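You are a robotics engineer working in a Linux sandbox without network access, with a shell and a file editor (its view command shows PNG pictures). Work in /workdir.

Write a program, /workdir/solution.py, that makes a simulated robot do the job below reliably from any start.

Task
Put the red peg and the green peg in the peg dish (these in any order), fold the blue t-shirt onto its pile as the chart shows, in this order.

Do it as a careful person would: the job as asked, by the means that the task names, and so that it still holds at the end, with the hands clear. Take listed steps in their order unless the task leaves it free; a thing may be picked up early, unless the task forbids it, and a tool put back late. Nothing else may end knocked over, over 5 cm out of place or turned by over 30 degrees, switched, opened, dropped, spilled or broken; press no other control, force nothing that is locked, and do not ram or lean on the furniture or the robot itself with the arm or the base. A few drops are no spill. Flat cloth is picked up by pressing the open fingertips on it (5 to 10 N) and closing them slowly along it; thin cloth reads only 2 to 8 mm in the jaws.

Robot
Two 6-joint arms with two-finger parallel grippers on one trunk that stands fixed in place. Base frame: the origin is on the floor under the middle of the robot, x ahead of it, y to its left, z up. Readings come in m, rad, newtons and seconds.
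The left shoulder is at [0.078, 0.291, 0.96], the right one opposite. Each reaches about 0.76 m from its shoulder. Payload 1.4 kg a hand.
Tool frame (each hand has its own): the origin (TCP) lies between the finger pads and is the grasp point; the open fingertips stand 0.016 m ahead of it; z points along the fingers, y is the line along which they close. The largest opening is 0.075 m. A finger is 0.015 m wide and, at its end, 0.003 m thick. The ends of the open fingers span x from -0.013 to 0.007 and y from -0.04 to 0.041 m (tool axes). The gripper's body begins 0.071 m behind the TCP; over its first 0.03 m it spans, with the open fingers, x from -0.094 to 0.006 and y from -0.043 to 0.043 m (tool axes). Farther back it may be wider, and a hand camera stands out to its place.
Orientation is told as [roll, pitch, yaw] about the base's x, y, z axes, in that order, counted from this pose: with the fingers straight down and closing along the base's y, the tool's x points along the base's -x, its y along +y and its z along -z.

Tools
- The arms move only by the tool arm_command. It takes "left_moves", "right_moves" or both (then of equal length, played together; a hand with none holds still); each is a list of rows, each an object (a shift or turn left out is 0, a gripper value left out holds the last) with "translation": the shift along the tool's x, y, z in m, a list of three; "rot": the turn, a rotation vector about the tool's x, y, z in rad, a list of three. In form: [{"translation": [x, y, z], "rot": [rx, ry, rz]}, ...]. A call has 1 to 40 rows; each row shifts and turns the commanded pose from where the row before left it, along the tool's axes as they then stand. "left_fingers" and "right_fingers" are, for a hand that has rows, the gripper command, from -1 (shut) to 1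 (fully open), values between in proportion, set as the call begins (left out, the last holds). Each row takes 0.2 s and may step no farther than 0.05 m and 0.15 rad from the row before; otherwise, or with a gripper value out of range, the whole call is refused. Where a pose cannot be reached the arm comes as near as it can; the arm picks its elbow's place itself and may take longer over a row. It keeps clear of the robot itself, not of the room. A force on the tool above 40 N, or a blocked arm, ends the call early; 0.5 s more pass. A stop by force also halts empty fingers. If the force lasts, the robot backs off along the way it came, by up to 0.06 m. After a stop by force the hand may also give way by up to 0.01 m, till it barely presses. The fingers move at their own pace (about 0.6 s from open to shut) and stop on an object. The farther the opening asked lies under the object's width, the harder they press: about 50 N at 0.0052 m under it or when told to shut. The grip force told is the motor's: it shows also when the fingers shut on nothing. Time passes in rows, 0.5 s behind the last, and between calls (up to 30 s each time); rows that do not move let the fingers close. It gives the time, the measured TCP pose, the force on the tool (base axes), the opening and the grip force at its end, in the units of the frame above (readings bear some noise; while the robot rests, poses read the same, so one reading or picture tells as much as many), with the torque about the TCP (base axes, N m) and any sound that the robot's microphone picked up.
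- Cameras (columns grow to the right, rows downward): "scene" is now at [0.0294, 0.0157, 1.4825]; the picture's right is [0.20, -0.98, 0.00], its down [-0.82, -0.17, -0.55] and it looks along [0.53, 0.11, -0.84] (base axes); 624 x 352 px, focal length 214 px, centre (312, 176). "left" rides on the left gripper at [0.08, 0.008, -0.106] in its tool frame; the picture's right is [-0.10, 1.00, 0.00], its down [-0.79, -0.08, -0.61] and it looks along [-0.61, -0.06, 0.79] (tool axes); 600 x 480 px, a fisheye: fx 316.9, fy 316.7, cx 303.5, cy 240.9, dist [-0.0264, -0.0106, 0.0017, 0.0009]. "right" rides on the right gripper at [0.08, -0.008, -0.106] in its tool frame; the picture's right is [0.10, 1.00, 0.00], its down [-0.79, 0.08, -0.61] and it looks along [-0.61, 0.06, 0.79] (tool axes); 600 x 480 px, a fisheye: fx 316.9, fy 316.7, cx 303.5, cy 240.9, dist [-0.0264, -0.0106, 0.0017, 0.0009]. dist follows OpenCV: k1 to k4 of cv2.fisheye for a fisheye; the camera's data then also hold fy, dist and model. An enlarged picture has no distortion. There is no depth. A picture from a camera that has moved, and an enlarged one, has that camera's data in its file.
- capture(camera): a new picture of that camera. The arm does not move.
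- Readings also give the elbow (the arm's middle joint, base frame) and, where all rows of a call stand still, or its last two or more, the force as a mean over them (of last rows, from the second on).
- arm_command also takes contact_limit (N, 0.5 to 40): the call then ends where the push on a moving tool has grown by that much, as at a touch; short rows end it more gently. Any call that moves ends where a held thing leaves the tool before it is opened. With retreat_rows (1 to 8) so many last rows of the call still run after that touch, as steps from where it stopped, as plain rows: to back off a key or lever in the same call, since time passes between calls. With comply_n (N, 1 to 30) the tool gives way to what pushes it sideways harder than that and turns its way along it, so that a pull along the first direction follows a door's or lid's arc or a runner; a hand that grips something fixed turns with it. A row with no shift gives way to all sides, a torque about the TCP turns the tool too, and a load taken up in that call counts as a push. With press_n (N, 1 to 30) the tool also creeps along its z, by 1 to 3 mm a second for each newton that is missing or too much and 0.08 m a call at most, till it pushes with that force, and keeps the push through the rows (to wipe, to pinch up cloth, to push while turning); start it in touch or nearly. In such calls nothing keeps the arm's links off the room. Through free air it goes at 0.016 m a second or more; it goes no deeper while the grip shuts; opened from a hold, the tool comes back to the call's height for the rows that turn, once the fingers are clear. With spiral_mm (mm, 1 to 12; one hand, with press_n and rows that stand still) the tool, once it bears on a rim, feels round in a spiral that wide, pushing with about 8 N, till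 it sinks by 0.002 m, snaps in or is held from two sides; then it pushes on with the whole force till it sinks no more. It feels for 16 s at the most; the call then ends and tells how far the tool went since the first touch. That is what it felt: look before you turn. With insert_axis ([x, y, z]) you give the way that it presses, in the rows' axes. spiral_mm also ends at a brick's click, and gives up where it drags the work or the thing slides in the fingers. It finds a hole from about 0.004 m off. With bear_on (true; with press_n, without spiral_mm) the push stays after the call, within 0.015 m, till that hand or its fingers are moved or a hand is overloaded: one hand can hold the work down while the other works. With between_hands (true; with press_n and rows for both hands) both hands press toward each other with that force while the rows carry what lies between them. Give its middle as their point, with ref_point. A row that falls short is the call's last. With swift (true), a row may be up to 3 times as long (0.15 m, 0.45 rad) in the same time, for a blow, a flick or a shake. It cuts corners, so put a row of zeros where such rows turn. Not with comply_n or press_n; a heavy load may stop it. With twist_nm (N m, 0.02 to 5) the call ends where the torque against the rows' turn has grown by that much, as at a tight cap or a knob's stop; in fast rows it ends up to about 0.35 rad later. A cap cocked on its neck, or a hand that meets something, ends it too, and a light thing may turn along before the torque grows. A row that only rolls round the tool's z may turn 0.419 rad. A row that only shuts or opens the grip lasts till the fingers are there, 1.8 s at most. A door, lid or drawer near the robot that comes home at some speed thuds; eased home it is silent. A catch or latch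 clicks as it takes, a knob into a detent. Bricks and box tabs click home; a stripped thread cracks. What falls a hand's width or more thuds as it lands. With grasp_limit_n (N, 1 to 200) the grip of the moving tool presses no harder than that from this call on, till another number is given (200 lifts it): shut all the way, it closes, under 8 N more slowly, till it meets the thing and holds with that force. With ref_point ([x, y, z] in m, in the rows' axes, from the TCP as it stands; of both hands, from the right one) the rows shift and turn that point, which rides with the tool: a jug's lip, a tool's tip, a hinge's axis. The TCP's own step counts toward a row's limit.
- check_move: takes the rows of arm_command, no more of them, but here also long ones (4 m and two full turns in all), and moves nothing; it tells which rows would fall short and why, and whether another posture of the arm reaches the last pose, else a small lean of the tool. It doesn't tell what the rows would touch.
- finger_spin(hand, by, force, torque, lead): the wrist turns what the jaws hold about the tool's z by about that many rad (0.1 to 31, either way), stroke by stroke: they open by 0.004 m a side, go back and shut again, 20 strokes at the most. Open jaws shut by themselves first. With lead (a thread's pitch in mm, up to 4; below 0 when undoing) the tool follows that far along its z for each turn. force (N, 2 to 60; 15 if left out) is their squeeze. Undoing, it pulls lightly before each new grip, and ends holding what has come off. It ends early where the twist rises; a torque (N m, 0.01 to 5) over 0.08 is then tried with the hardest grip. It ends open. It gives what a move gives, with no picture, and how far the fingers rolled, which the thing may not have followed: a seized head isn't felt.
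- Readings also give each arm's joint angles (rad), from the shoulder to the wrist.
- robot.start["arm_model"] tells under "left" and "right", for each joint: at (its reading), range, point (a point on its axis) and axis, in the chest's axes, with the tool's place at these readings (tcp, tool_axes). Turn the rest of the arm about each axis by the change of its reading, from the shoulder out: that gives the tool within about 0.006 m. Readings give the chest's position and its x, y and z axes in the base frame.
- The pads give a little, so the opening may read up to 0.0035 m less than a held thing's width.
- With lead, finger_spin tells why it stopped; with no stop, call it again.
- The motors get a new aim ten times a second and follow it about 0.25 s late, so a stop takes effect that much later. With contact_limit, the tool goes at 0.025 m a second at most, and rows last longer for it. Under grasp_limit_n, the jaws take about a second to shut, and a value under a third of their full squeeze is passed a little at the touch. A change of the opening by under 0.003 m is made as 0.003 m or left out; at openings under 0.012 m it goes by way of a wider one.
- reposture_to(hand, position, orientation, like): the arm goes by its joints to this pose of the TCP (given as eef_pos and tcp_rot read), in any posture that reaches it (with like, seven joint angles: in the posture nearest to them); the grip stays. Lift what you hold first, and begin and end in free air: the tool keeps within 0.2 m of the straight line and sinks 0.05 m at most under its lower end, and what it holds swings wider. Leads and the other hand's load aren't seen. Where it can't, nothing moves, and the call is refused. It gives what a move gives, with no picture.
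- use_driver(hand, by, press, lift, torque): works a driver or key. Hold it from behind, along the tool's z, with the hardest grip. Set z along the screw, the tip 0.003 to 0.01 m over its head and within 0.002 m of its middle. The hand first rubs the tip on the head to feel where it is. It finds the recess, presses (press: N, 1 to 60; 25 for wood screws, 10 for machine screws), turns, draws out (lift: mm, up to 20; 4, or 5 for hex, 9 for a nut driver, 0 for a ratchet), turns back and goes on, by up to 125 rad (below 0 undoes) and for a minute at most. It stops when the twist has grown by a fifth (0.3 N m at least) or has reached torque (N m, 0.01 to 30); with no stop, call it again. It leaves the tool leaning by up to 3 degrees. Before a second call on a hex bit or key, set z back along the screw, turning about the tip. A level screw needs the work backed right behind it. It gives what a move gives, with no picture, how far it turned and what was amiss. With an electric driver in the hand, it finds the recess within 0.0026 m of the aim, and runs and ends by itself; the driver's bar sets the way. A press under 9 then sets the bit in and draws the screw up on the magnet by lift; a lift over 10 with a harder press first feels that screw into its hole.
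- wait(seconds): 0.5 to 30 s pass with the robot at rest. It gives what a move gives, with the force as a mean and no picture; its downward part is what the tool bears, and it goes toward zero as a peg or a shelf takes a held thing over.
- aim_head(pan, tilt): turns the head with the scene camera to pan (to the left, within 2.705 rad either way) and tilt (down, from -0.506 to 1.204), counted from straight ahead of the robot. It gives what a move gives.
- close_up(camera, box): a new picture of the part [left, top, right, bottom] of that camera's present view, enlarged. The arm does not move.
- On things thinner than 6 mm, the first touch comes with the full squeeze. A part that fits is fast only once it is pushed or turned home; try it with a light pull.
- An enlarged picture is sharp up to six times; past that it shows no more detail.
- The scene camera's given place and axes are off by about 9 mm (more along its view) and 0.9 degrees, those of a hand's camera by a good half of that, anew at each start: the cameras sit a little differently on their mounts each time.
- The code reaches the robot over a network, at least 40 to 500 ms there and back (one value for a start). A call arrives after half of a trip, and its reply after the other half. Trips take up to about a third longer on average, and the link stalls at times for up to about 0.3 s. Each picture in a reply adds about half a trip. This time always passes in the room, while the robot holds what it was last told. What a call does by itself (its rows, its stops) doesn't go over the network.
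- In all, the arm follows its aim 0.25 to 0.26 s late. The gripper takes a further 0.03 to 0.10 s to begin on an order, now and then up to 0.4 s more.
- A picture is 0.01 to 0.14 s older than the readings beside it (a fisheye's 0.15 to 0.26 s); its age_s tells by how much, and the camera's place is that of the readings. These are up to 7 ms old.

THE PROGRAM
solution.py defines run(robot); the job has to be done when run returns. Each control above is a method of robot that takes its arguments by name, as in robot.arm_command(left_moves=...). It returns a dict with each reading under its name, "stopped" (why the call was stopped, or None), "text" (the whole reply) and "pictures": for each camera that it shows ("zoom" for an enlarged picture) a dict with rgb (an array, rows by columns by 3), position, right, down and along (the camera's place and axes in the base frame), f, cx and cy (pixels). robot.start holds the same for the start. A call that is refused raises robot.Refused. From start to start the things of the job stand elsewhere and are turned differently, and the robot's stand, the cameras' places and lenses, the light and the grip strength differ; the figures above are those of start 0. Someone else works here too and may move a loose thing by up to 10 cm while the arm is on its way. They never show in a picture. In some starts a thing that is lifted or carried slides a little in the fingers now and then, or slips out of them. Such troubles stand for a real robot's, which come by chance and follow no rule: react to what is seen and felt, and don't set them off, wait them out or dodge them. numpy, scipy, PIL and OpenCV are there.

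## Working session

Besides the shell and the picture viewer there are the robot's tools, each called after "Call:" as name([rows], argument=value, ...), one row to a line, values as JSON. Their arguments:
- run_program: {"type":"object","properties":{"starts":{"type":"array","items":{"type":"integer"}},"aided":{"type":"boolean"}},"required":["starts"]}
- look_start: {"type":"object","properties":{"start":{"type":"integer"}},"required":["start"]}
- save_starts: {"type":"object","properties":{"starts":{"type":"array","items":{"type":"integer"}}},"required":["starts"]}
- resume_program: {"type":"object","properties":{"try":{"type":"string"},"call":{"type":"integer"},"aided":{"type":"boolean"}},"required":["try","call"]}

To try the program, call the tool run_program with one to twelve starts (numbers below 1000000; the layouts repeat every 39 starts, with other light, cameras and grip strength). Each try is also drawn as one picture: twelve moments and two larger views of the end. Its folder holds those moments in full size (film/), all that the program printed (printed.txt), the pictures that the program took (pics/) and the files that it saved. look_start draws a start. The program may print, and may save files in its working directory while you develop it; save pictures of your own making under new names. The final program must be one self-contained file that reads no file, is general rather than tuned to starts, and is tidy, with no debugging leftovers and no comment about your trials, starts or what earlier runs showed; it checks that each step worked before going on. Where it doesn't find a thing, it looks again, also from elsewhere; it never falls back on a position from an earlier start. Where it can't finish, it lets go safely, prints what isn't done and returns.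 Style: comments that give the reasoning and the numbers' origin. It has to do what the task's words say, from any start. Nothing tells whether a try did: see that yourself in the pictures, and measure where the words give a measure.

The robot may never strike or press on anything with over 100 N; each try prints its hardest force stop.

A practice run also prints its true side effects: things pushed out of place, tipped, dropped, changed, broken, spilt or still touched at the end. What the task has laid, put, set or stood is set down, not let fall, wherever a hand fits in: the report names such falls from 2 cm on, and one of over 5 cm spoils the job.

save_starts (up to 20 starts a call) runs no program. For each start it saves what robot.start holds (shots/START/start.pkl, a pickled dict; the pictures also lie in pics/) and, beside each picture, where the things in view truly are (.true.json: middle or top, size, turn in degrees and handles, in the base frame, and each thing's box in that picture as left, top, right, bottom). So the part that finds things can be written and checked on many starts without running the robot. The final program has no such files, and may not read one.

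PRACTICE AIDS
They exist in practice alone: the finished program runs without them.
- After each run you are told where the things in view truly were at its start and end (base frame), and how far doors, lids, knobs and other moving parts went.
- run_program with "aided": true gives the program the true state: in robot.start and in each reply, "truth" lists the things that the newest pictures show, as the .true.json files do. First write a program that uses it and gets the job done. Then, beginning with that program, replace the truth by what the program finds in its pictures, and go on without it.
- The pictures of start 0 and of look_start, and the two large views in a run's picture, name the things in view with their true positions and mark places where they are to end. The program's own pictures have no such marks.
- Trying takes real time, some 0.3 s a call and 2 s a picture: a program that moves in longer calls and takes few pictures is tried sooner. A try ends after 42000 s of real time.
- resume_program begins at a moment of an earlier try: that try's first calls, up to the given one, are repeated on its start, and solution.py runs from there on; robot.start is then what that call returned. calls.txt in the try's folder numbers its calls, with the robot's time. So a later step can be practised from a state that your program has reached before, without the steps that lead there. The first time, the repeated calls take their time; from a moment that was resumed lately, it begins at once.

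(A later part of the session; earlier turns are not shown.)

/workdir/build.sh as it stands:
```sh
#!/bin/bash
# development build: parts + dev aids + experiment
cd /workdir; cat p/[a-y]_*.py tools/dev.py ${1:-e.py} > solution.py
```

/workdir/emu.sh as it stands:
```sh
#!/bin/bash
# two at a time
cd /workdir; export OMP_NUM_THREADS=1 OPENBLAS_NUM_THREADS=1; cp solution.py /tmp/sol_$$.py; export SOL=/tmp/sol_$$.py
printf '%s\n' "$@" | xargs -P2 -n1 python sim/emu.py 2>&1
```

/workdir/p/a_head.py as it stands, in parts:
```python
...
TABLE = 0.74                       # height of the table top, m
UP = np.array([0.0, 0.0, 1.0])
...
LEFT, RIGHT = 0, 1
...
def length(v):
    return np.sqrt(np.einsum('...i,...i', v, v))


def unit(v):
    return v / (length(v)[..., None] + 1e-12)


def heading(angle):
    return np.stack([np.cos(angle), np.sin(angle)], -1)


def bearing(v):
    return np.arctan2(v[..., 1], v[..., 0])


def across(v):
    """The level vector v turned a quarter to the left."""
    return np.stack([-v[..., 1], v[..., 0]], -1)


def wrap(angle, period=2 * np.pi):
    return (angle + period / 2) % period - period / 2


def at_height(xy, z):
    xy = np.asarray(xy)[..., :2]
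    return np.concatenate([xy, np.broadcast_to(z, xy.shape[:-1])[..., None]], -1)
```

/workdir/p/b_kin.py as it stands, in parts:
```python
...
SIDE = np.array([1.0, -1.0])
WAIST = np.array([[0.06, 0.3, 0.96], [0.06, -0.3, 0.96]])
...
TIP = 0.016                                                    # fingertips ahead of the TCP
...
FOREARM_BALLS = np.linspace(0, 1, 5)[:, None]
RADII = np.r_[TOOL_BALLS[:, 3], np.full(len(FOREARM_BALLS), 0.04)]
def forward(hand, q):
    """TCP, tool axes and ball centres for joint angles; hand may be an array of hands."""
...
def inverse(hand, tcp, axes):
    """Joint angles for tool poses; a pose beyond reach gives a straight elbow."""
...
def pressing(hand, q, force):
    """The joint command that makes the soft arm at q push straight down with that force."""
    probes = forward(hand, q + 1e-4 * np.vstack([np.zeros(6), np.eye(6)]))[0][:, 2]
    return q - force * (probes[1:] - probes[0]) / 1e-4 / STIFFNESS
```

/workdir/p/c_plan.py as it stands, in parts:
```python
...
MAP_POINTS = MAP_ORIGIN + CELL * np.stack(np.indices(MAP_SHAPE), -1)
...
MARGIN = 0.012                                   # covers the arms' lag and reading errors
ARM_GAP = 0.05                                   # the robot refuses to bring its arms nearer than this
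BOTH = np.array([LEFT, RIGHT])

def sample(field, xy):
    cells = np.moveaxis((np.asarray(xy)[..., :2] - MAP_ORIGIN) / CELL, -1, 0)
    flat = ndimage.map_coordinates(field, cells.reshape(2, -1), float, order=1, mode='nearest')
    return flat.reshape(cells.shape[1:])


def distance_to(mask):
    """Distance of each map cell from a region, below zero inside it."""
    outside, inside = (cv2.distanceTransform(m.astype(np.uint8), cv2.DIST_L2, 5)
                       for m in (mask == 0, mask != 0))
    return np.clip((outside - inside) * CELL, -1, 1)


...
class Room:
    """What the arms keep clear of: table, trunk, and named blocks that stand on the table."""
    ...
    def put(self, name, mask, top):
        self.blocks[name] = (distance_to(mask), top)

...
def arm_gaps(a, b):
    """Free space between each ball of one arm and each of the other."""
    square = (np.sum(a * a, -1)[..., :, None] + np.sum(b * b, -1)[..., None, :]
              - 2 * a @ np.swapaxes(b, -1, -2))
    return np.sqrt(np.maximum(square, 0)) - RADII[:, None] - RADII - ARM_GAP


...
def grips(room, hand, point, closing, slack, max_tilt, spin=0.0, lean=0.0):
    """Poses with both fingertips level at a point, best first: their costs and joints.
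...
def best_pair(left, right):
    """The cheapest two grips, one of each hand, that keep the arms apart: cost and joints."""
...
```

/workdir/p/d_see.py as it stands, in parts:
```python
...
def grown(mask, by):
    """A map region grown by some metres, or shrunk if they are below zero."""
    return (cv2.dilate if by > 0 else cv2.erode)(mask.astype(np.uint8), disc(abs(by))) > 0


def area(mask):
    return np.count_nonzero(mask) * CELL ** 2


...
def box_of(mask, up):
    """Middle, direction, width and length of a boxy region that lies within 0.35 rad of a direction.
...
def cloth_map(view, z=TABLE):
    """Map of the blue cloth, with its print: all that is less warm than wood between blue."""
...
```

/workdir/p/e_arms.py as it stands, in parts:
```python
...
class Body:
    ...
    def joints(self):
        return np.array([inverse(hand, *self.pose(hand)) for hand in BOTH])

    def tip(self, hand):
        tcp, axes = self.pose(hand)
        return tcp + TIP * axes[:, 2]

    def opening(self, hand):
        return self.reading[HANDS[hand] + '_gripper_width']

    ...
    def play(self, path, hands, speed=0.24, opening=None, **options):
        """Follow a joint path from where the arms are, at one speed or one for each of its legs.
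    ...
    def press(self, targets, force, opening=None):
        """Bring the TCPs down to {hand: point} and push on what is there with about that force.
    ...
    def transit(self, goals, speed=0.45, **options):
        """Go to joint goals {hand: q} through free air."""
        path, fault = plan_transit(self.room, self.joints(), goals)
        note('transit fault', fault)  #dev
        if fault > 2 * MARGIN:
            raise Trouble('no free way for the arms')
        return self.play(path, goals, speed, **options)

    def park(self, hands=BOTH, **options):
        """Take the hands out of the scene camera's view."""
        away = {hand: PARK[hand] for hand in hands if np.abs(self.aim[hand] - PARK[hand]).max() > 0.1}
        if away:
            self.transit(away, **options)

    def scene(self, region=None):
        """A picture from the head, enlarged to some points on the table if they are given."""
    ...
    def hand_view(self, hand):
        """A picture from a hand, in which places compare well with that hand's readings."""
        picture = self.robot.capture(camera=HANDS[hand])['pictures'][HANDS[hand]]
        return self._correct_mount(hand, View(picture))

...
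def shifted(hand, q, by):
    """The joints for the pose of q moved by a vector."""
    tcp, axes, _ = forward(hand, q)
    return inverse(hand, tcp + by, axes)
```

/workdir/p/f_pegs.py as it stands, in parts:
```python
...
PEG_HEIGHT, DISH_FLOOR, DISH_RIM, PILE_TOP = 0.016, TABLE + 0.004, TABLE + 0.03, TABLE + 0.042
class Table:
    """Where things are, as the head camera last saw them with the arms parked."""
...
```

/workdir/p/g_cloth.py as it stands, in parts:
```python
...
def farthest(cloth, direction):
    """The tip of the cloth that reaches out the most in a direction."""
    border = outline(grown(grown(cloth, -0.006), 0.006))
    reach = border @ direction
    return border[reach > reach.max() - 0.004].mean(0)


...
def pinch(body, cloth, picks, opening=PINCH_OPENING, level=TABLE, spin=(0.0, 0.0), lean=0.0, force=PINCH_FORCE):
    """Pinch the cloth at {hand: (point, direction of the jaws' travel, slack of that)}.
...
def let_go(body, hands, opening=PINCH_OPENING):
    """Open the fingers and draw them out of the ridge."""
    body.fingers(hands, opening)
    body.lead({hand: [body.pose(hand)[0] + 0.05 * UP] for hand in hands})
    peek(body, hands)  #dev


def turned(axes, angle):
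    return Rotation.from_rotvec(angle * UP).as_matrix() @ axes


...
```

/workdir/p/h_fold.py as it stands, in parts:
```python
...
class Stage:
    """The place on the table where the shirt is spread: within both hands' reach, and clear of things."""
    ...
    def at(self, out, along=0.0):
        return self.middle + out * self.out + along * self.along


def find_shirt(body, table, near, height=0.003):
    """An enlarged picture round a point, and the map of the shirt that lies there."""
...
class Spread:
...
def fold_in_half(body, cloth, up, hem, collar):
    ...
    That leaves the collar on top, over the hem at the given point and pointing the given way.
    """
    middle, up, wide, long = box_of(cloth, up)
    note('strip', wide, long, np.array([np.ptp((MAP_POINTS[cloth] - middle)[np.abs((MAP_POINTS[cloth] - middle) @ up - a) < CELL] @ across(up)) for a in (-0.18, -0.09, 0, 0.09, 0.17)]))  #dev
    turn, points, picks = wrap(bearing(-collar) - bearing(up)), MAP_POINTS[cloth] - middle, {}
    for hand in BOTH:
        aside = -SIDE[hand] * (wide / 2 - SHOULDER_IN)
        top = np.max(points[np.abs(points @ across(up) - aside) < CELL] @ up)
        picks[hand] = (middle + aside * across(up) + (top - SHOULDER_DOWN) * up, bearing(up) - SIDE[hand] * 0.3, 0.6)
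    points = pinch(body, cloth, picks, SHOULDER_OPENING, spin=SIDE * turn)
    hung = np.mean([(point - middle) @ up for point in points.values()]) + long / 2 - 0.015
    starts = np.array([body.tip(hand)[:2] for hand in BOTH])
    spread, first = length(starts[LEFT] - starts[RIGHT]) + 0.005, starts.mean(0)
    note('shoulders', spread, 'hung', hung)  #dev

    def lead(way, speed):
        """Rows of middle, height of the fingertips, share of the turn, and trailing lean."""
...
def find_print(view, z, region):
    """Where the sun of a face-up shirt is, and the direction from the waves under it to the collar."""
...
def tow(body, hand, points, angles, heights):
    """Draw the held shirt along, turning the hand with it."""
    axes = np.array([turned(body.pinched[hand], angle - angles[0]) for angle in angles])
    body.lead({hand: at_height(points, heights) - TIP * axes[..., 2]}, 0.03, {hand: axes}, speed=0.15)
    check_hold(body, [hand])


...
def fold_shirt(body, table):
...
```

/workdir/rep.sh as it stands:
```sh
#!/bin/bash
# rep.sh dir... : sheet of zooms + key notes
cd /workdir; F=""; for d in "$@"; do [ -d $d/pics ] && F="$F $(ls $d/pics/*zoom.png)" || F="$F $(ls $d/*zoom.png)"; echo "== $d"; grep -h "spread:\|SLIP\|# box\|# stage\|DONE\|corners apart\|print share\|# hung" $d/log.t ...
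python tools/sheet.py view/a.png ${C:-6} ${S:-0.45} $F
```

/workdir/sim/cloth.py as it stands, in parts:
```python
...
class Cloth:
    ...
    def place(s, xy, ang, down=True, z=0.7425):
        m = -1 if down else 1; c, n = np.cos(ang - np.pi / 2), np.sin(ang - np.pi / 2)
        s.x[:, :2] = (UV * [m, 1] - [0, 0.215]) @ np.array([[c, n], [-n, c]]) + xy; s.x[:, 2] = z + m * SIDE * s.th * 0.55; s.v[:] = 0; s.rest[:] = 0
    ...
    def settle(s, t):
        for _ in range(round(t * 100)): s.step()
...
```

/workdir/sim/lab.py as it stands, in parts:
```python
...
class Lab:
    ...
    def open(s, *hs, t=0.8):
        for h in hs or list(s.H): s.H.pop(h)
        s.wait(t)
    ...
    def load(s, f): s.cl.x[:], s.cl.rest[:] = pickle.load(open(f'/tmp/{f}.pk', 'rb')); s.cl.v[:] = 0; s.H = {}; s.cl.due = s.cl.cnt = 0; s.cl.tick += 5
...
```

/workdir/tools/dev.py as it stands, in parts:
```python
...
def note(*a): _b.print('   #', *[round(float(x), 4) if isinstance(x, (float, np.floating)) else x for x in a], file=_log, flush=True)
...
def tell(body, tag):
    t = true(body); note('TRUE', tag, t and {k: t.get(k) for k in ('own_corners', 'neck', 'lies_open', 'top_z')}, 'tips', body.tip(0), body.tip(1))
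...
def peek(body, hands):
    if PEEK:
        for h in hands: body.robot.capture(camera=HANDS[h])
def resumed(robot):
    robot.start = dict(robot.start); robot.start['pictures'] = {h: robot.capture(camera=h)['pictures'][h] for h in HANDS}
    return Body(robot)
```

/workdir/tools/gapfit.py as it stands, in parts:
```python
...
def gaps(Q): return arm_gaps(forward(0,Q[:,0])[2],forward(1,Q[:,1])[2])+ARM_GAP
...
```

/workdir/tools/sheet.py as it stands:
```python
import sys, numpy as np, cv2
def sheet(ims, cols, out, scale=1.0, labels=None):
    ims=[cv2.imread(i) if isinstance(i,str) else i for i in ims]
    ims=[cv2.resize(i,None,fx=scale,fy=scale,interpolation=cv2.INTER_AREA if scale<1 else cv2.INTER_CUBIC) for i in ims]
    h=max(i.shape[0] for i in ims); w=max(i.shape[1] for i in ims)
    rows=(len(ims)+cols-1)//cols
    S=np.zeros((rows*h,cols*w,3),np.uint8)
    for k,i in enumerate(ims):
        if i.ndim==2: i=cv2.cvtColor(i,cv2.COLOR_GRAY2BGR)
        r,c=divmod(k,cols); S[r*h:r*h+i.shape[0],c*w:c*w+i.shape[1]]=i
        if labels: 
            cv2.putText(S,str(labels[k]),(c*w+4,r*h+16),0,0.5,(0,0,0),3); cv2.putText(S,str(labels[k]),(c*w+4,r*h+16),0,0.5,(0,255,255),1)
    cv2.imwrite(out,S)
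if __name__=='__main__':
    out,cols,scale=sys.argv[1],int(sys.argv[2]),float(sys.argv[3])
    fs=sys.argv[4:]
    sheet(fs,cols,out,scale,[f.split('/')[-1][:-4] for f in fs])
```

```bash
cd /workdir && cat > /tmp/t.py <<'E'
import sys,pickle; sys.path.insert(0,'tools'); import prog, numpy as np
G={}; prog.use(G,'d'); globals().update(G)
np.set_printoptions(precision=3,suppress=True,linewidth=200)
hit,ok=pickle.load(open('/tmp/gaps.pkl','rb'))
g=arm_gaps(forward(0,hit[:,0])[2],forward(1,hit[:,1])[2])+ARM_GAP
for t,w,f,c in ((0.025,0.025,0.025,0.025),(0.012,0.03,0.02,0.012),(0.008,0.035,0.02,0.0),(0.01,0.04,0.02,0.0),(0.01,0.045,0.015,0.0),(0.005,0.045,0.02,0.0),(0.012,0.035,0.018,0.0)):
    e=np.r_[[t]*10,w,c,c,[f]*5]; G2=g-e[:,None]-e; v=G2.min((1,2)); print(t,w,f,c,np.percentile(v,[0,10,25,50,75,90,97,100]),[(round(float(v[k]),3),*map(int,np.unravel_index(G2[k].argmin(),g[k].shape))) for k in np.argsort(-v)[:6]])
E
python /tmp/t.py
```

```text
0.025 0.025 0.025 0.025 [-0.082 -0.072 -0.061 -0.047 -0.031 -0.014 -0.001  0.016] [(0.016, 7, 8), (0.016, 3, 4), (0.016, 10, 8), (0.01, 3, 10), (0.003, 3, 4), (0.001, 7, 10)]
0.012 0.03 0.02 0.012 [-0.056 -0.046 -0.037 -0.025 -0.014 -0.003  0.014  0.026] [(0.026, 5, 10), (0.024, 10, 8), (0.022, 3, 11), (0.018, 3, 10), (0.017, 7, 4), (0.016, 4, 11)]
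0.008 0.035 0.02 0.0 [-0.053 -0.038 -0.03  -0.023 -0.015 -0.005  0.004  0.025] [(0.025, 5, 10), (0.024, 10, 11), (0.023, 10, 8), (0.017, 10, 10), (0.017, 3, 10), (0.017, 10, 10)]
0.01 0.04 0.02 0.0 [-0.057 -0.042 -0.035 -0.031 -0.022 -0.012 -0.005  0.019] [(0.019, 10, 11), (0.018, 5, 10), (0.016, 10, 8), (0.01, 3, 10), (0.007, 10, 10), (0.007, 10, 10)]
0.01 0.045 0.015 0.0 [-0.062 -0.048 -0.043 -0.038 -0.03  -0.021 -0.009  0.014] [(0.014, 10, 11), (0.011, 10, 8), (0.01, 10, 10), (0.005, 3, 10), (-0.003, 10, 10), (-0.003, 10, 10)]
0.005 0.045 0.02 0.0 [-0.059 -0.046 -0.042 -0.036 -0.028 -0.02  -0.005  0.016] [(0.016, 10, 8), (0.014, 10, 11), (0.01, 3, 10), (0.01, 10, 10), (-0.003, 10, 10), (-0.003, 10, 10)]
0.012 0.035 0.018 0.0 [-0.054 -0.043 -0.035 -0.025 -0.017 -0.007  0.004  0.024] [(0.024, 10, 11), (0.021, 5, 10), (0.019, 10, 8), (0.017, 10, 10), (0.017, 10, 10), (0.013, 3, 10)]
```

```bash
cd /workdir && python - <<'E'
s=open('p/c_plan.py').read()
s=s.replace("ARM_GAP = 0.05                                   # the robot refuses to bring its arms nearer than this\n",
"# The robot keeps its arms apart as if the balls were this much larger, the wrist's most of all.\nWIDE_RADII = RADII + np.r_[np.full(10, 0.008), 0.035, 0.008, 0.008, np.full(len(FOREARM_BALLS), 0.02)]\n")
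s=s.replace("- RADII[:, None] - RADII - ARM_GAP","- WIDE_RADII[:, None] - WIDE_RADII")
open('p/c_plan.py','w').write(s)
E
cat > /tmp/t.py <<'E'
import sys; sys.path.insert(0,'tools'); import prog, numpy as np
G={}; prog.use(G,'d'); globals().update(G)
np.set_printoptions(precision=2,suppress=True,linewidth=200)
room=Room()
for x0,y0 in ((0.29,-0.16),(0.33,-0.11)):
  print(x0,y0)
  for a in (0,0.3,0.5,0.7,0.9,1.2,1.57):
    o={}
    for h in BOTH:
        p=np.array([x0+0.154*h,y0,TABLE]); o[h]=grips(room,h,p,-np.pi/2-SIDE[h]*a,0.15,0.45,SIDE[h]*-np.pi/2)
    c,q=best_pair(o[0],o[1])
    if q is None: print('  ',a,len(o[0][0]),len(o[1][0]),None); continue
    f=[forward(h,q[h]) for h in BOTH]; g=arm_gaps(f[0][2],f[1][2])
    print('  ',a,'cost %.2f gap %.3f'%(c,g.min()),np.array(np.unravel_index(g.argmin(),g.shape)),'z',f[0][1][:,2],f[1][1][:,2],'x',f[0][1][:,0],f[1][1][:,0],'roll',q[0][5].round(2),q[1][5].round(2))
E
python /tmp/t.py
```

```text
0.29 -0.16
   0 cost 1.96 gap 0.001 [17 13] z [ 0.37  0.   -0.93] [-0.15  0.   -0.99] x [-0.93  0.   -0.37] [-0.99  0.02  0.15] roll 1.13 0.31
   0.3 cost 1.76 gap 0.014 [17 13] z [ 0.41 -0.15 -0.9 ] [-0.14 -0.04 -0.99] x [-0.85  0.3  -0.43] [-0.94 -0.29  0.15] roll 0.77 0.04
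   0.5 cost 1.44 gap 0.019 [ 4 11] z [ 0.38 -0.21 -0.9 ] [-0.06 -0.04 -1.  ] x [-0.79  0.43 -0.43] [-0.85 -0.52  0.07] roll 0.6 -0.17
   0.7 cost 1.14 gap 0.027 [ 4 11] z [ 0.34 -0.27 -0.9 ] [ 0.  0. -1.] x [-0.7   0.57 -0.43] [-0.74 -0.68 -0.  ] roll 0.42 -0.36
   0.9 cost 0.98 gap 0.029 [17 14] z [ 0.27 -0.34 -0.9 ] [ 0.  0. -1.] x [-0.56  0.71 -0.43] [-0.62 -0.78 -0.  ] roll 0.2 -0.5
   1.2 cost 1.14 gap 0.026 [17 15] z [ 0.17 -0.4  -0.9 ] [ 0.03  0.07 -1.  ] x [-0.34  0.83 -0.43] [-0.4  -0.91 -0.07] roll -0.07 -0.76
   1.57 cost 1.56 gap 0.005 [17 15] z [ 0.02 -0.37 -0.93] [-0.01  0.15 -0.99] x [-0.04  0.93 -0.37] [ 0.06 -0.99 -0.15] roll -0.41 -1.24
0.33 -0.11
   0 cost 1.98 gap 0.001 [17 13] z [ 0.43 -0.04 -0.9 ] [-0.07  0.   -1.  ] x [-0.9   0.08 -0.43] [-1.    0.02  0.07] roll 0.92 0.39
   0.3 cost 1.50 gap 0.005 [ 4 11] z [ 0.41 -0.14 -0.9 ] [ 0.  0. -1.] x [-0.85  0.28 -0.43] [-0.96 -0.3  -0.  ] roll 0.67 0.11
   0.5 cost 1.32 gap 0.013 [ 4 11] z [ 0.38 -0.21 -0.9 ] [ 0.  0. -1.] x [-0.79  0.43 -0.43] [-0.88 -0.48 -0.  ] roll 0.48 -0.07
   0.7 cost 1.14 gap 0.027 [ 4 11] z [ 0.33 -0.28 -0.9 ] [ 0.11  0.1  -0.99] x [-0.69  0.58 -0.43] [-0.74 -0.65 -0.15] roll 0.28 -0.29
   0.9 cost 1.12 gap 0.028 [17 15] z [ 0.27 -0.34 -0.9 ] [ 0.09  0.12 -0.99] x [-0.56  0.71 -0.43] [-0.6  -0.79 -0.15] roll 0.09 -0.48
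   1.2 cost 1.27 gap 0.023 [17 15] z [ 0.16 -0.41 -0.9 ] [ 0.05  0.14 -0.99] x [-0.33  0.84 -0.43] [-0.32 -0.94 -0.15] roll -0.21 -0.79
   1.57 cost 1.87 gap 0.013 [10 10] z [ 0.04 -0.43 -0.9 ] [ 0.    0.15 -0.99] x [-0.08  0.9  -0.43] [-0.02 -0.99 -0.15] roll -0.49 -1.09
```

```bash
cd /workdir && ls runs/017_start19/pics | grep png | tr '\n' ' '; ls runs/017_start19/film; rm -f view/a.png; python tools/sheet.py view/a.png 3 0.72 runs/017_start19/pics/{213_zoom,214_left,220_zoom,230_zoom,232_zoom,233_right}.png 2>&1 | tail -1
```

```text
143_left.png 144_right.png 146_scene.png 147_zoom.png 149_left.png 150_right.png 153_left.png 154_right.png 159_zoom.png 160_scene.png 162_zoom.png 165_zoom.png 168_left.png 169_right.png 172_zoom.png 174_left.png 175_right.png 178_left.png 179_right.png 182_zoom.png 183_left.png 184_right.png 187_left.png 188_right.png 190_zoom.png 192_left.png 196_left.png 198_zoom.png 199_left.png 202_left.png 204_zoom.png 205_zoom.png 208_left.png 211_left.png 213_zoom.png 214_left.png 218_left.png 220_zoom.png 222_right.png 224_right.png 228_right.png 230_zoom.png 232_zoom.png 233_right.png 236_right.png 238_zoom.png 00_164s.png
01_170s.png
02_179s.png
03_184s.png
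04_195s.png
05_207s.png
06_207s.png
07_220s.png
08_232s.png
09_244s.png
10_258s.png
11_270s.png
```

View /workdir/view/a.png

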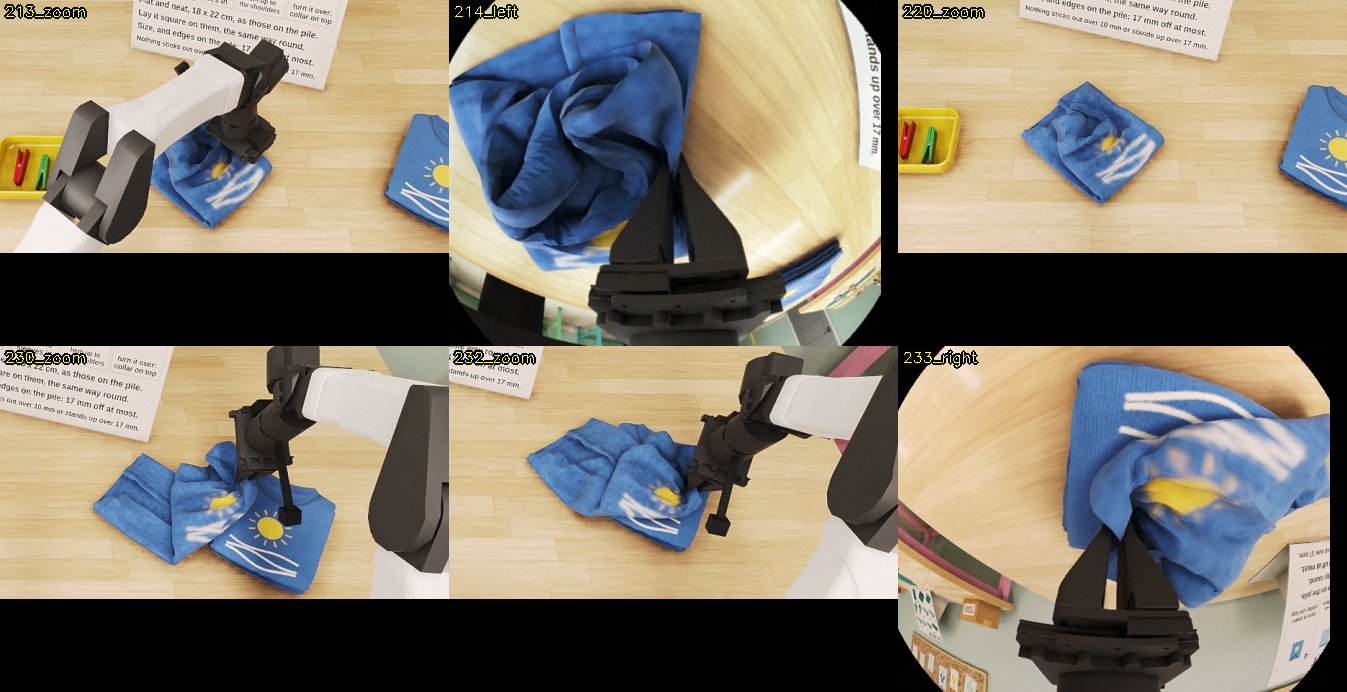

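```bash
cd /workdir && cat > /tmp/t.py <<'E'
import pickle,numpy as np
L=pickle.load(open('sim/layouts.pkl','rb'))
for n in range(39):
    l=L[n]; x,y,a=l['pile']; phi=(np.degrees(a)+90+90)%180-90; c=np.array([np.cos(np.radians(phi)),np.sin(np.radians(phi))]); s=np.array([-c[1],c[0]])
    fl=np.array([x,y])+0.1*c+0.077*s; nl=np.array([x,y])-0.1*c+0.077*s; fr=np.array([x,y])+0.1*c-0.077*s
    W=np.array([0.06,0.3])
    print(f"{n:2d} pile {x:.2f} {y:5.2f} {phi:4.0f} | L to far-left {np.linalg.norm(fl-W):.2f} near-left {np.linalg.norm(nl-W):.2f} R far-right {np.linalg.norm(fr-W*[1,-1]):.2f} | dish {l['dish'][0]:.2f} {l['dish'][1]:5.2f} | heap {l['heap'][0]:.2f} {l['heap'][1]:5.2f} | front {np.degrees(l['front'][0]):3.0f} {l['front'][1]:.2f} | chart {l['chart'][0]:.2f} {l['chart'][1]:5.2f} {np.degrees(l['chart'][2]):3.0f}")
E
python /tmp/t.py
```

```text
 0 pile 0.60 -0.37    2 | L to far-left 0.87 near-left 0.74 R far-right 0.66 | dish 0.53  0.28 | heap 0.59 -0.12 | front   1 0.38 | chart 0.85 -0.16  20
 1 pile 0.52 -0.21   -4 | L to far-left 0.72 near-left 0.56 R far-right 0.55 | dish 0.45  0.46 | heap 0.60  0.18 | front   1 0.34 | chart 0.85  0.13   7
 2 pile 0.46 -0.34    4 | L to far-left 0.74 near-left 0.64 R far-right 0.52 | dish 0.48  0.43 | heap 0.46  0.10 | front   0 0.24 | chart 0.77 -0.07  13
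 3 pile 0.37 -0.47   -3 | L to far-left 0.81 near-left 0.72 R far-right 0.48 | dish 0.28  0.13 | heap 0.42 -0.11 | front   0 0.19 | chart 0.62 -0.15 -15
 4 pile 0.54 -0.37  -11 | L to far-left 0.85 near-left 0.70 R far-right 0.59 | dish 0.45  0.41 | heap 0.47 -0.05 | front   1 0.28 | chart 0.79  0.05  15
 5 pile 0.47 -0.34   19 | L to far-left 0.72 near-left 0.67 R far-right 0.54 | dish 0.48  0.43 | heap 0.44  0.11 | front  -1 0.22 | chart 0.75 -0.02   9
 6 pile 0.64 -0.37   12 | L to far-left 0.88 near-left 0.77 R far-right 0.70 | dish 0.37  0.46 | heap 0.54  0.01 | front   0 0.30 | chart 0.81  0.05 -14
 7 pile 0.56 -0.38   -6 | L to far-left 0.87 near-left 0.73 R far-right 0.62 | dish 0.46  0.35 | heap 0.57 -0.11 | front  -0 0.33 | chart 0.87 -0.08   5
 8 pile 0.42 -0.22   13 | L to far-left 0.61 near-left 0.53 R far-right 0.47 | dish 0.25  0.53 | heap 0.45  0.16 | front  -0 0.18 | chart 0.68  0.12 -19
 9 pile 0.46 -0.29  -27 | L to far-left 0.77 near-left 0.59 R far-right 0.46 | dish 0.38  0.35 | heap 0.49  0.11 | front   0 0.21 | chart 0.67  0.24  -7
10 pile 0.56 -0.24   24 | L to far-left 0.71 near-left 0.64 R far-right 0.62 | dish 0.34  0.43 | heap 0.49  0.16 | front  -1 0.26 | chart 0.76  0.18  -1
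11 pile 0.41 -0.15   17 | L to far-left 0.55 near-left 0.47 R far-right 0.48 | dish 0.36  0.47 | heap 0.46  0.09 | front   1 0.21 | chart 0.76  0.20  -4
12 pile 0.41 -0.12    7 | L to far-left 0.55 near-left 0.43 R far-right 0.47 | dish 0.30  0.39 | heap 0.40  0.12 | front   0 0.10 | chart 0.64  0.20   2
13 pile 0.43 -0.19    1 | L to far-left 0.63 near-left 0.50 R far-right 0.48 | dish 0.37  0.49 | heap 0.49  0.04 | front   0 0.23 | chart 0.73 -0.03  19
14 pile 0.36 -0.25  -12 | L to far-left 0.64 near-left 0.50 R far-right 0.39 | dish 0.35  0.56 | heap 0.45  0.17 | front   1 0.20 | chart 0.70  0.15   5
15 pile 0.46 -0.39    2 | L to far-left 0.79 near-left 0.69 R far-right 0.53 | dish 0.48  0.33 | heap 0.39 -0.05 | front  -1 0.25 | chart 0.74 -0.08 -12
16 pile 0.45 -0.55    0 | L to far-left 0.92 near-left 0.83 R far-right 0.59 | dish 0.40  0.11 | heap 0.43 -0.19 | front   1 0.22 | chart 0.70 -0.30  20
17 pile 0.56 -0.49  -15 | L to far-left 0.96 near-left 0.81 R far-right 0.64 | dish 0.48  0.23 | heap 0.44 -0.10 | front  -1 0.23 | chart 0.77 -0.04  -8
18 pile 0.42 -0.14   17 | L to far-left 0.55 near-left 0.46 R far-right 0.49 | dish 0.38  0.53 | heap 0.41  0.11 | front   0 0.10 | chart 0.66  0.04  10
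19 pile 0.47 -0.41  -30 | L to far-left 0.88 near-left 0.70 R far-right 0.52 | dish 0.48  0.33 | heap 0.46  0.00 | front  -1 0.24 | chart 0.76 -0.01 -16
20 pile 0.52 -0.41   -1 | L to far-left 0.85 near-left 0.73 R far-right 0.59 | dish 0.36  0.33 | heap 0.46 -0.08 | front   0 0.24 | chart 0.74  0.00 -15
21 pile 0.46 -0.10   -2 | L to far-left 0.60 near-left 0.44 R far-right 0.52 | dish 0.34  0.39 | heap 0.36  0.13 | front   0 0.10 | chart 0.75  0.11   9
22 pile 0.11 -0.41  -51 | L to far-left 0.76 near-left 0.58 R far-right 0.24 | dish 0.61  0.20 | heap 0.42 -0.19 | front -45 0.15 | chart 0.55 -0.42 -26
23 pile 0.24 -0.45  -29 | L to far-left 0.79 near-left 0.64 R far-right 0.35 | dish 0.68  0.11 | heap 0.46 -0.23 | front -45 0.24 | chart 0.62 -0.41 -31
24 pile 0.56 -0.23  -18 | L to far-left 0.79 near-left 0.60 R far-right 0.57 | dish 0.53  0.53 | heap 0.56  0.17 | front   1 0.29 | chart 0.85  0.23  10
25 pile 0.48 -0.33    7 | L to far-left 0.75 near-left 0.65 R far-right 0.54 | dish 0.43  0.43 | heap 0.44  0.13 | front   0 0.20 | chart 0.69  0.09 -17
26 pile 0.46 -0.25   13 | L to far-left 0.66 near-left 0.58 R far-right 0.52 | dish 0.42  0.39 | heap 0.52  0.06 | front   0 0.27 | chart 0.77  0.20  -6
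27 pile 0.51 -0.27  -21 | L to far-left 0.78 near-left 0.60 R far-right 0.52 | dish 0.48  0.38 | heap 0.46  0.03 | front   0 0.24 | chart 0.73 -0.05  16
28 pile 0.65 -0.37    9 | L to far-left 0.89 near-left 0.77 R far-right 0.71 | dish 0.53  0.38 | heap 0.51  0.06 | front   0 0.29 | chart 0.81  0.05  13
29 pile 0.17 -0.65  -50 | L to far-left 1.00 near-left 0.83 R far-right 0.49 | dish 0.64  0.02 | heap 0.51 -0.35 | front -45 0.34 | chart 0.62 -0.64 -56
30 pile 0.53 -0.40    0 | L to far-left 0.85 near-left 0.73 R far-right 0.60 | dish 0.41  0.26 | heap 0.51 -0.04 | front  -1 0.28 | chart 0.75 -0.14  10
31 pile 0.51 -0.25  -22 | L to far-left 0.77 near-left 0.59 R far-right 0.52 | dish 0.41  0.55 | heap 0.56  0.15 | front   0 0.29 | chart 0.76  0.06  -8
32 pile 0.43 -0.35    2 | L to far-left 0.74 near-left 0.63 R far-right 0.49 | dish 0.38  0.38 | heap 0.40 -0.02 | front   0 0.10 | chart 0.63 -0.01  -7
33 pile 0.15 -0.51  -53 | L to far-left 0.87 near-left 0.69 R far-right 0.35 | dish 0.49 -0.06 | heap 0.36 -0.34 | front -46 0.22 | chart 0.49 -0.46 -46
34 pile 0.57 -0.10  -14 | L to far-left 0.72 near-left 0.53 R far-right 0.60 | dish 0.52  0.50 | heap 0.55  0.20 | front  -1 0.28 | chart 0.80  0.19  -3
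35 pile 0.56 -0.34   31 | L to far-left 0.76 near-left 0.73 R far-right 0.63 | dish 0.53  0.43 | heap 0.49  0.08 | front  -0 0.28 | chart 0.81  0.12  16
36 pile 0.39 -0.52  -25 | L to far-left 0.91 near-left 0.76 R far-right 0.51 | dish 0.48  0.23 | heap 0.41 -0.16 | front  -1 0.22 | chart 0.75 -0.29   9
37 pile 0.41 -0.38  -12 | L to far-left 0.78 near-left 0.65 R far-right 0.47 | dish 0.43  0.38 | heap 0.45  0.00 | front   0 0.19 | chart 0.66  0.01 -15
38 pile 0.45 -0.42    2 | L to far-left 0.80 near-left 0.71 R far-right 0.53 | dish 0.43  0.28 | heap 0.43 -0.06 | front   0 0.19 | chart 0.69 -0.21   6
```

```bash
cd /workdir && python - <<'E'
s=open('p/h_fold.py').read()
s=s.replace("bearing(up) - SIDE[hand] * 0.3, 0.6)","bearing(up) - SIDE[hand] * 0.7, 0.3)")
open('p/h_fold.py','w').write(s)
E
cat > e.py <<'E'
ROUNDS, GO_ON, PEEK, CAP = 1, True, True, 120
HEM_INSET, LOOP, NEAR_LOOP, FLAP_LEAN = 0.017, (0.035, 0.015), (0.012, 0.02), 0.3
SHOULDER_IN, SHOULDER_DOWN, SHOULDER_OPENING, NECK_END, HALF_LEAN = 0.017, 0.02, 0.048, 0.015, 0.4
HEM_AT, COLLAR = (0.495, 0.04), 0.7
KNOWN = RIGHT
def pile_pose(body, table):
    around = grown(table.pile, 0.04)
    view = body.scene(MAP_POINTS[around][::50])
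    sun, collar = find_print(view, PILE_TOP - 0.003, around)
    collar = box_of(cloth_map(view, PILE_TOP - 0.012) & around, collar)[1]
    return sun, collar, around
def on_pile(body, table, tag):
    body.scene(MAP_POINTS[grown(table.pile, 0.07)][::50]); tell(body, tag)
def slide(body, hand, point, level, shift, turn, opening, force):
    pose = grips(body.room, hand, at_height(point, level), 0.0, np.pi / 2, 0.3, SIDE[hand] * turn)[1][0]
    body.transit({hand: shifted(hand, pose, 0.06 * UP)}, opening=opening)
    tcp, axes, _ = forward(hand, pose)
    body.press({hand: tcp}, force); peek(body, [hand])
    q = body.joints(); tip, axes = body.tip(hand), body.pose(hand)[1]; path = [q.copy()]
    for k in np.linspace(0, 1, 7)[1:]:
        a = turned(axes, k * turn); q[hand] = pressing(hand, inverse(hand, tip + at_height(k * shift, 0.0) - TIP * a[:, 2], a), force); path.append(q.copy())
    if length(shift) + abs(turn) > 0: body.play(path, [hand], 0.05); peek(body, [hand])
    body.lead({hand: [body.pose(hand)[0] + 0.06 * UP]}); peek(body, [hand])
def put_on_pile(body, table, near, up):
    hand, BAR = RIGHT, 0.18
    sun, collar, around = pile_pose(body, table)
    cloth = find_shirt(body, table, near, 0.015)[1]
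    middle, up, wide, long = box_of(cloth, up)
    note('package', middle, np.degrees(bearing(up)), wide, long, 'fill', area(cloth) / wide / long)
    way = unit(-up * long - across(up) * wide)
    start = farthest(cloth, unit(-up - across(up))) - 0.019 * way
    own = np.array([(start - middle) @ up, (start - middle) @ across(up)]); way = unit(start - middle)
    end = sun + 0.008 * collar + own[0] * collar + own[1] * across(collar); end_way = unit(end - sun - 0.008 * collar)
    axle = end - BAR * end_way; aim = unit(axle - (start - BAR * way))
    points = list(np.linspace(start, axle + BAR * aim, 14)); a = start - BAR * way; angles = []
    for p in points:
        w = unit(p - a); a = p - BAR * w; angles.append(bearing(w))
    swing = angles[-1] + np.linspace(0, wrap(bearing(end_way) - angles[-1]), 10)[1:]
    points = np.vstack([points, axle + BAR * heading(swing)]); angles = np.r_[angles, swing]
    note('tow', start, own, np.degrees(angles[[0, 13, -1]]), points[13], points[-1])
    spin = SIDE[hand] * (angles[-1] - angles[0] - np.diff(bearing(points[[0, -1]] - WAIST[hand, :2]))[0])
    pose = grips(body.room, hand, at_height(sun, PILE_TOP + 0.1), angles[-1], 0.0, 0.7, -spin)[1][0]
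    body.transit({hand: pose}, opening=0.046)
    seen = find_print(body.hand_view(hand), PILE_TOP - 0.003, around)
    shift = seen[0] - sun if seen else np.median(body.offsets[hand], 0)
    note('pile shift', shift, 'sun', sun, np.degrees(bearing(collar)))
    pinch(body, cloth, {hand: (start, angles[0], 0.15)}, 0.046, spin=(spin, spin), lean=0.18, force=8.0)
    note('corner reads', body.opening(hand))
    to_pile = sample(distance_to(table.pile), points)
    heights = np.interp(np.minimum.accumulate(to_pile), [0.015, 0.1], [PILE_TOP + 0.025, TABLE + 0.025]); heights[0] = TABLE + 0.02
    heights[12:] = PILE_TOP + 0.016; heights[-1] = PILE_TOP + 0.008
    points = points + np.linspace(body.offsets[hand][-1], shift, len(points))
    body.room.blocks.pop('pile'); first = body.pinched[hand]
    for a, b in ((0, 8), (8, 14), (14, 19), (19, 23)):
        body.pinched[hand] = turned(first, angles[a] - angles[0])
        tow(body, hand, points[a:b], angles[a:b], heights[a:b]); on_pile(body, table, 'towing')
        if b in (8, 23): peek(body, [hand])
    let_go(body, [hand], 0.046)
    body.room.put('pile', table.pile, PILE_TOP - 0.03); body.park(); on_pile(body, table, 'let go')
    slide(body, hand, sun + 0.008 * collar + shift, PILE_TOP + 0.008, 0.02 * collar, -0.35, 0.06, 5.0); body.park(); on_pile(body, table, 'slid')
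    slide(body, hand, sun + 0.028 * collar + shift, PILE_TOP + 0.008, -0.02 * collar, 0.35, 0.06, 9.0); body.park(); on_pile(body, table, 'slid back')
def main(robot):
    if "EMU" in globals():
        for k, p in enumerate(EMU.pegs): p[0][:2] = np.array(EMU.L['dish'][:2]) + [0, 0.04 * k - 0.02]
    body = resumed(robot); table = Table(body)
    if "EMU" in globals():
        st = Stage(table); EMU.cl.place(st.at(0.01), bearing(SIDE[KNOWN] * st.along), False); EMU.cl.settle(0.2)
    fold_shirt(body, table); note('ALL DONE')
E
./build.sh; EMU="dict(kc=30,Lb=.014,yld=4)" TB=1200 ./emu.sh 19; grep -v "lag mm\|mount" /tmp/emu/19/log.txt | cut -c1-170 | sed -n '/# strip/,$p' | grep -v "capture\|TRUE\|close_up\|fault -\?0.00\?$"; rm -f view/a.png; C=4 S=0.52 ./rep.sh /tmp/emu/19
```

```text
19 t=110 awake 49 calls 114 real 39 [(92.9, 'pressed on the pile')] pegs [20, 20] 
   # strip 0.2021 0.4171 [0.225 0.194 0.178 0.16  0.146]
 45 t=44.8 cpu 0.1 real 0 arm_command left_moves=8 left_fingers=0.28 right_moves=8 right_fingers=0.28 swift=True
      l p=[0.252 0.025 0.829] F=[-0.1, 1.4, 0.6] w=0.048
      r p=[ 0.399 -0.181  0.824] F=[-0.4, 0.9, 1.6] w=0.048
   # shift [0.    0.002] misfit 0.0213
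   # pinch 0 [0.246 0.026] closing 34.2033 tilt 0.15
   # shift [ 0.014 -0.002] misfit 0.0126
   # pinch 1 [ 0.386 -0.178] closing 121.784 tilt 0.0
   # press fault 0.0003
 48 t=47.1 cpu 0.1 real 0 arm_command left_moves=5 right_moves=5
      l p=[0.251 0.024 0.761] F=[0.2, 1.1, 8.4] w=0.048
      r p=[ 0.398 -0.18   0.757] F=[0.5, -1.2, 8.9] w=0.048
 49 t=48.4 cpu 0.0 real 1 arm_command left_moves=3 left_fingers=-1.0 right_moves=3 right_fingers=-1.0
      l p=[0.251 0.024 0.761] F=[0.3, -0.0, 6.5] w=0.0064
      r p=[ 0.398 -0.18   0.757] F=[0.5, 0.3, 7.5] w=0.006
   # shoulders 0.2586 hung 0.2918
   # lead fault 0.0047
 52 t=53.3 cpu 0.0 real 3 arm_command left_moves=18 right_moves=18
      l p=[0.442 0.162 1.079] F=[0.3, 1.4, 1.0] w=0.0064
      r p=[ 0.621 -0.032  1.071] F=[3.8, 0.8, -1.8] w=0.006
   # lead fault 0.0016
 56 t=56.7 cpu 0.0 real 2 arm_command left_moves=9 right_moves=9
      l p=[0.274 0.015 0.905] F=[0.4, -0.7, -1.4] w=0.0064
      r p=[ 0.451 -0.177  0.9  ] F=[-0.4, 0.8, 3.2] w=0.006
   # lead fault 0.0014
 60 t=59.5 cpu 0.0 real 1 arm_command left_moves=6 right_moves=6
      l p=[0.408 0.13  0.787] F=[2.7, 1.3, 1.7] w=0.0064
      r p=[ 0.581 -0.065  0.78 ] F=[-0.7, 2.7, 0.0] w=0.006
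 64 t=61.7 cpu 0.0 real 1 arm_command left_moves=3 left_fingers=-0.33 right_moves=3 right_fingers=-0.33
      l p=[0.406 0.133 0.786] F=[-1.7, 1.8, 0.4] w=0.025
      r p=[ 0.583 -0.067  0.78 ] F=[-0.6, 1.4, -1.4] w=0.025
   # lead fault 0.0004
 65 t=62.8 cpu 0.0 real 1 arm_command left_moves=2 right_moves=2
      l p=[0.436 0.158 0.844] F=[0.6, 1.1, 1.8] w=0.025
      r p=[ 0.611 -0.043  0.837] F=[-1.6, 3.4, 2.3] w=0.025
 68 t=66.1 cpu 0.0 real 0 arm_command left_moves=10 right_moves=10 swift=True
      l p=[0.16  0.471 1.04 ] F=[1.7, 0.1, -4.2] w=0.025
      r p=[ 0.161 -0.47   1.04 ] F=[-0.2, 2.7, 1.6] w=0.025
   # package [0.412 0.042] 40.68 0.3692 0.1382 fill 0.9296
   # tow [ 0.486 -0.092] [-0.031 -0.151] [ -61.029  -83.8   -133.303] [ 0.52  -0.576] [ 0.364 -0.53 ]
 71 t=68.4 cpu 0.1 real 0 arm_command right_moves=5 right_fingers=0.23 swift=True
      r p=[ 0.455 -0.412  0.897] F=[1.2, 2.5, 0.8] w=0.046
   # pile shift [0.009 0.001] sun [ 0.462 -0.414] -31.5941
 73 t=70.4 cpu 0.1 real 0 arm_command right_moves=5 right_fingers=0.23 swift=True
      r p=[ 0.502 -0.098  0.823] F=[2.0, 0.5, -0.3] w=0.046
   # shift [0.021 0.002] misfit 0.0218
   # pinch 1 [ 0.486 -0.092] closing 118.9711 tilt 0.1948
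   # press fault 0.0002
 75 t=72.8 cpu 0.1 real 0 arm_command right_moves=7
      r p=[ 0.505 -0.096  0.755] F=[2.4, -0.6, 7.2] w=0.046
 76 t=74.1 cpu 0.0 real 1 arm_command right_moves=3 right_fingers=-1.0
      r p=[ 0.505 -0.096  0.755] F=[-1.1, 1.3, 10.7] w=0.0054
   # corner reads 0.0054
   # lead fault 0.0002
 78 t=77.5 cpu 0.0 real 3 arm_command right_moves=12
      r p=[ 0.519 -0.352  0.818] F=[-0.2, -0.3, -1.3] w=0.0054
   # lead fault 0.0014
 81 t=80.4 cpu 0.0 real 2 arm_command right_moves=8
      r p=[ 0.531 -0.574  0.81 ] F=[0.1, 0.2, -2.5] w=0.0054
   # lead fault 0.0008
 83 t=82.4 cpu 0.0 real 2 arm_command right_moves=5
      r p=[ 0.432 -0.568  0.813] F=[-0.4, -0.4, 1.8] w=0.0054
   # lead fault 0.0008
 85 t=84.0 cpu 0.0 real 1 arm_command right_moves=3
      r p=[ 0.371 -0.53   0.806] F=[1.4, 1.4, 0.5] w=0.0054
 88 t=85.9 cpu 0.0 real 1 arm_command right_moves=3 right_fingers=0.23
      r p=[ 0.37  -0.53   0.806] F=[-0.8, -2.6, 0.2] w=0.046
   # lead fault 0.0005
 89 t=87.0 cpu 0.0 real 1 arm_command right_moves=2
      r p=[ 0.369 -0.529  0.854] F=[0.3, -2.3, 3.5] w=0.046
 91 t=88.8 cpu 0.0 real 0 arm_command right_moves=4 swift=True
      r p=[ 0.164 -0.474  1.04 ] F=[-1.7, 1.6, -0.0] w=0.046
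 93 t=90.8 cpu 0.0 real 0 arm_command right_moves=5 right_fingers=0.6 swift=True
      r p=[ 0.473 -0.416  0.864] F=[1.5, 1.0, 0.3] w=0.06
   # press fault 0.0001
 94 t=92.5 cpu 0.0 real 0 arm_command right_moves=5
      r p=[ 0.473 -0.417  0.796] F=[-2.4, 0.4, 3.2] w=0.06
 95 t=93.6 cpu 0.0 real 0 arm_command right_moves=2
      r p=[ 0.472 -0.417  0.796] F=[0.1, 2.7, 6.8] w=0.06
 97 t=95.2 cpu 0.0 real 0 arm_command right_moves=3
      r p=[ 0.488 -0.426  0.795] F=[-0.0, 0.9, 4.6] w=0.06
   # lead fault 0.0007
 99 t=96.6 cpu 0.0 real 0 arm_command right_moves=2
      r p=[ 0.486 -0.426  0.853] F=[1.0, -0.6, 1.4] w=0.06
101 t=98.6 cpu 0.0 real 0 arm_command right_moves=5 swift=True
      r p=[ 0.164 -0.474  1.04 ] F=[-2.0, -0.7, -0.1] w=0.06
103 t=100.6 cpu 0.0 real 0 arm_command right_moves=5 right_fingers=0.6 swift=True
      r p=[ 0.493 -0.428  0.864] F=[0.3, -2.5, -0.6] w=0.06
   # press fault 0.0003
104 t=102.7 cpu 0.0 real 0 arm_command right_moves=7
      r p=[ 0.488 -0.427  0.796] F=[0.3, 1.7, 8.2] w=0.06
106 t=104.5 cpu 0.0 real 0 arm_command right_moves=4
      r p=[ 0.469 -0.416  0.797] F=[-0.3, 3.5, 9.2] w=0.06
   # lead fault 0.0007
108 t=105.9 cpu 0.0 real 0 arm_command right_moves=2
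      r p=[ 0.467 -0.417  0.854] F=[-2.3, -0.4, -1.7] w=0.06
110 t=107.9 cpu 0.0 real 0 arm_command right_moves=5 swift=True
      r p=[ 0.164 -0.474  1.04 ] F=[-2.8, -1.0, 0.4] w=0.06
   # ALL DONE
== /tmp/emu/19
stage [0.38 0.  ] -0.0 cost 0.0243|stage [0.38 0.  ] -0.0 cost 0.0243|corners apart 0.3126 area 0.1315|print share 0.0174|spread: area 0.1042 length 0.4269 span 0.3299 widths [0.225 0.231] straight 0.4 neat True hem skew -1.8495|ALL DONE|
```

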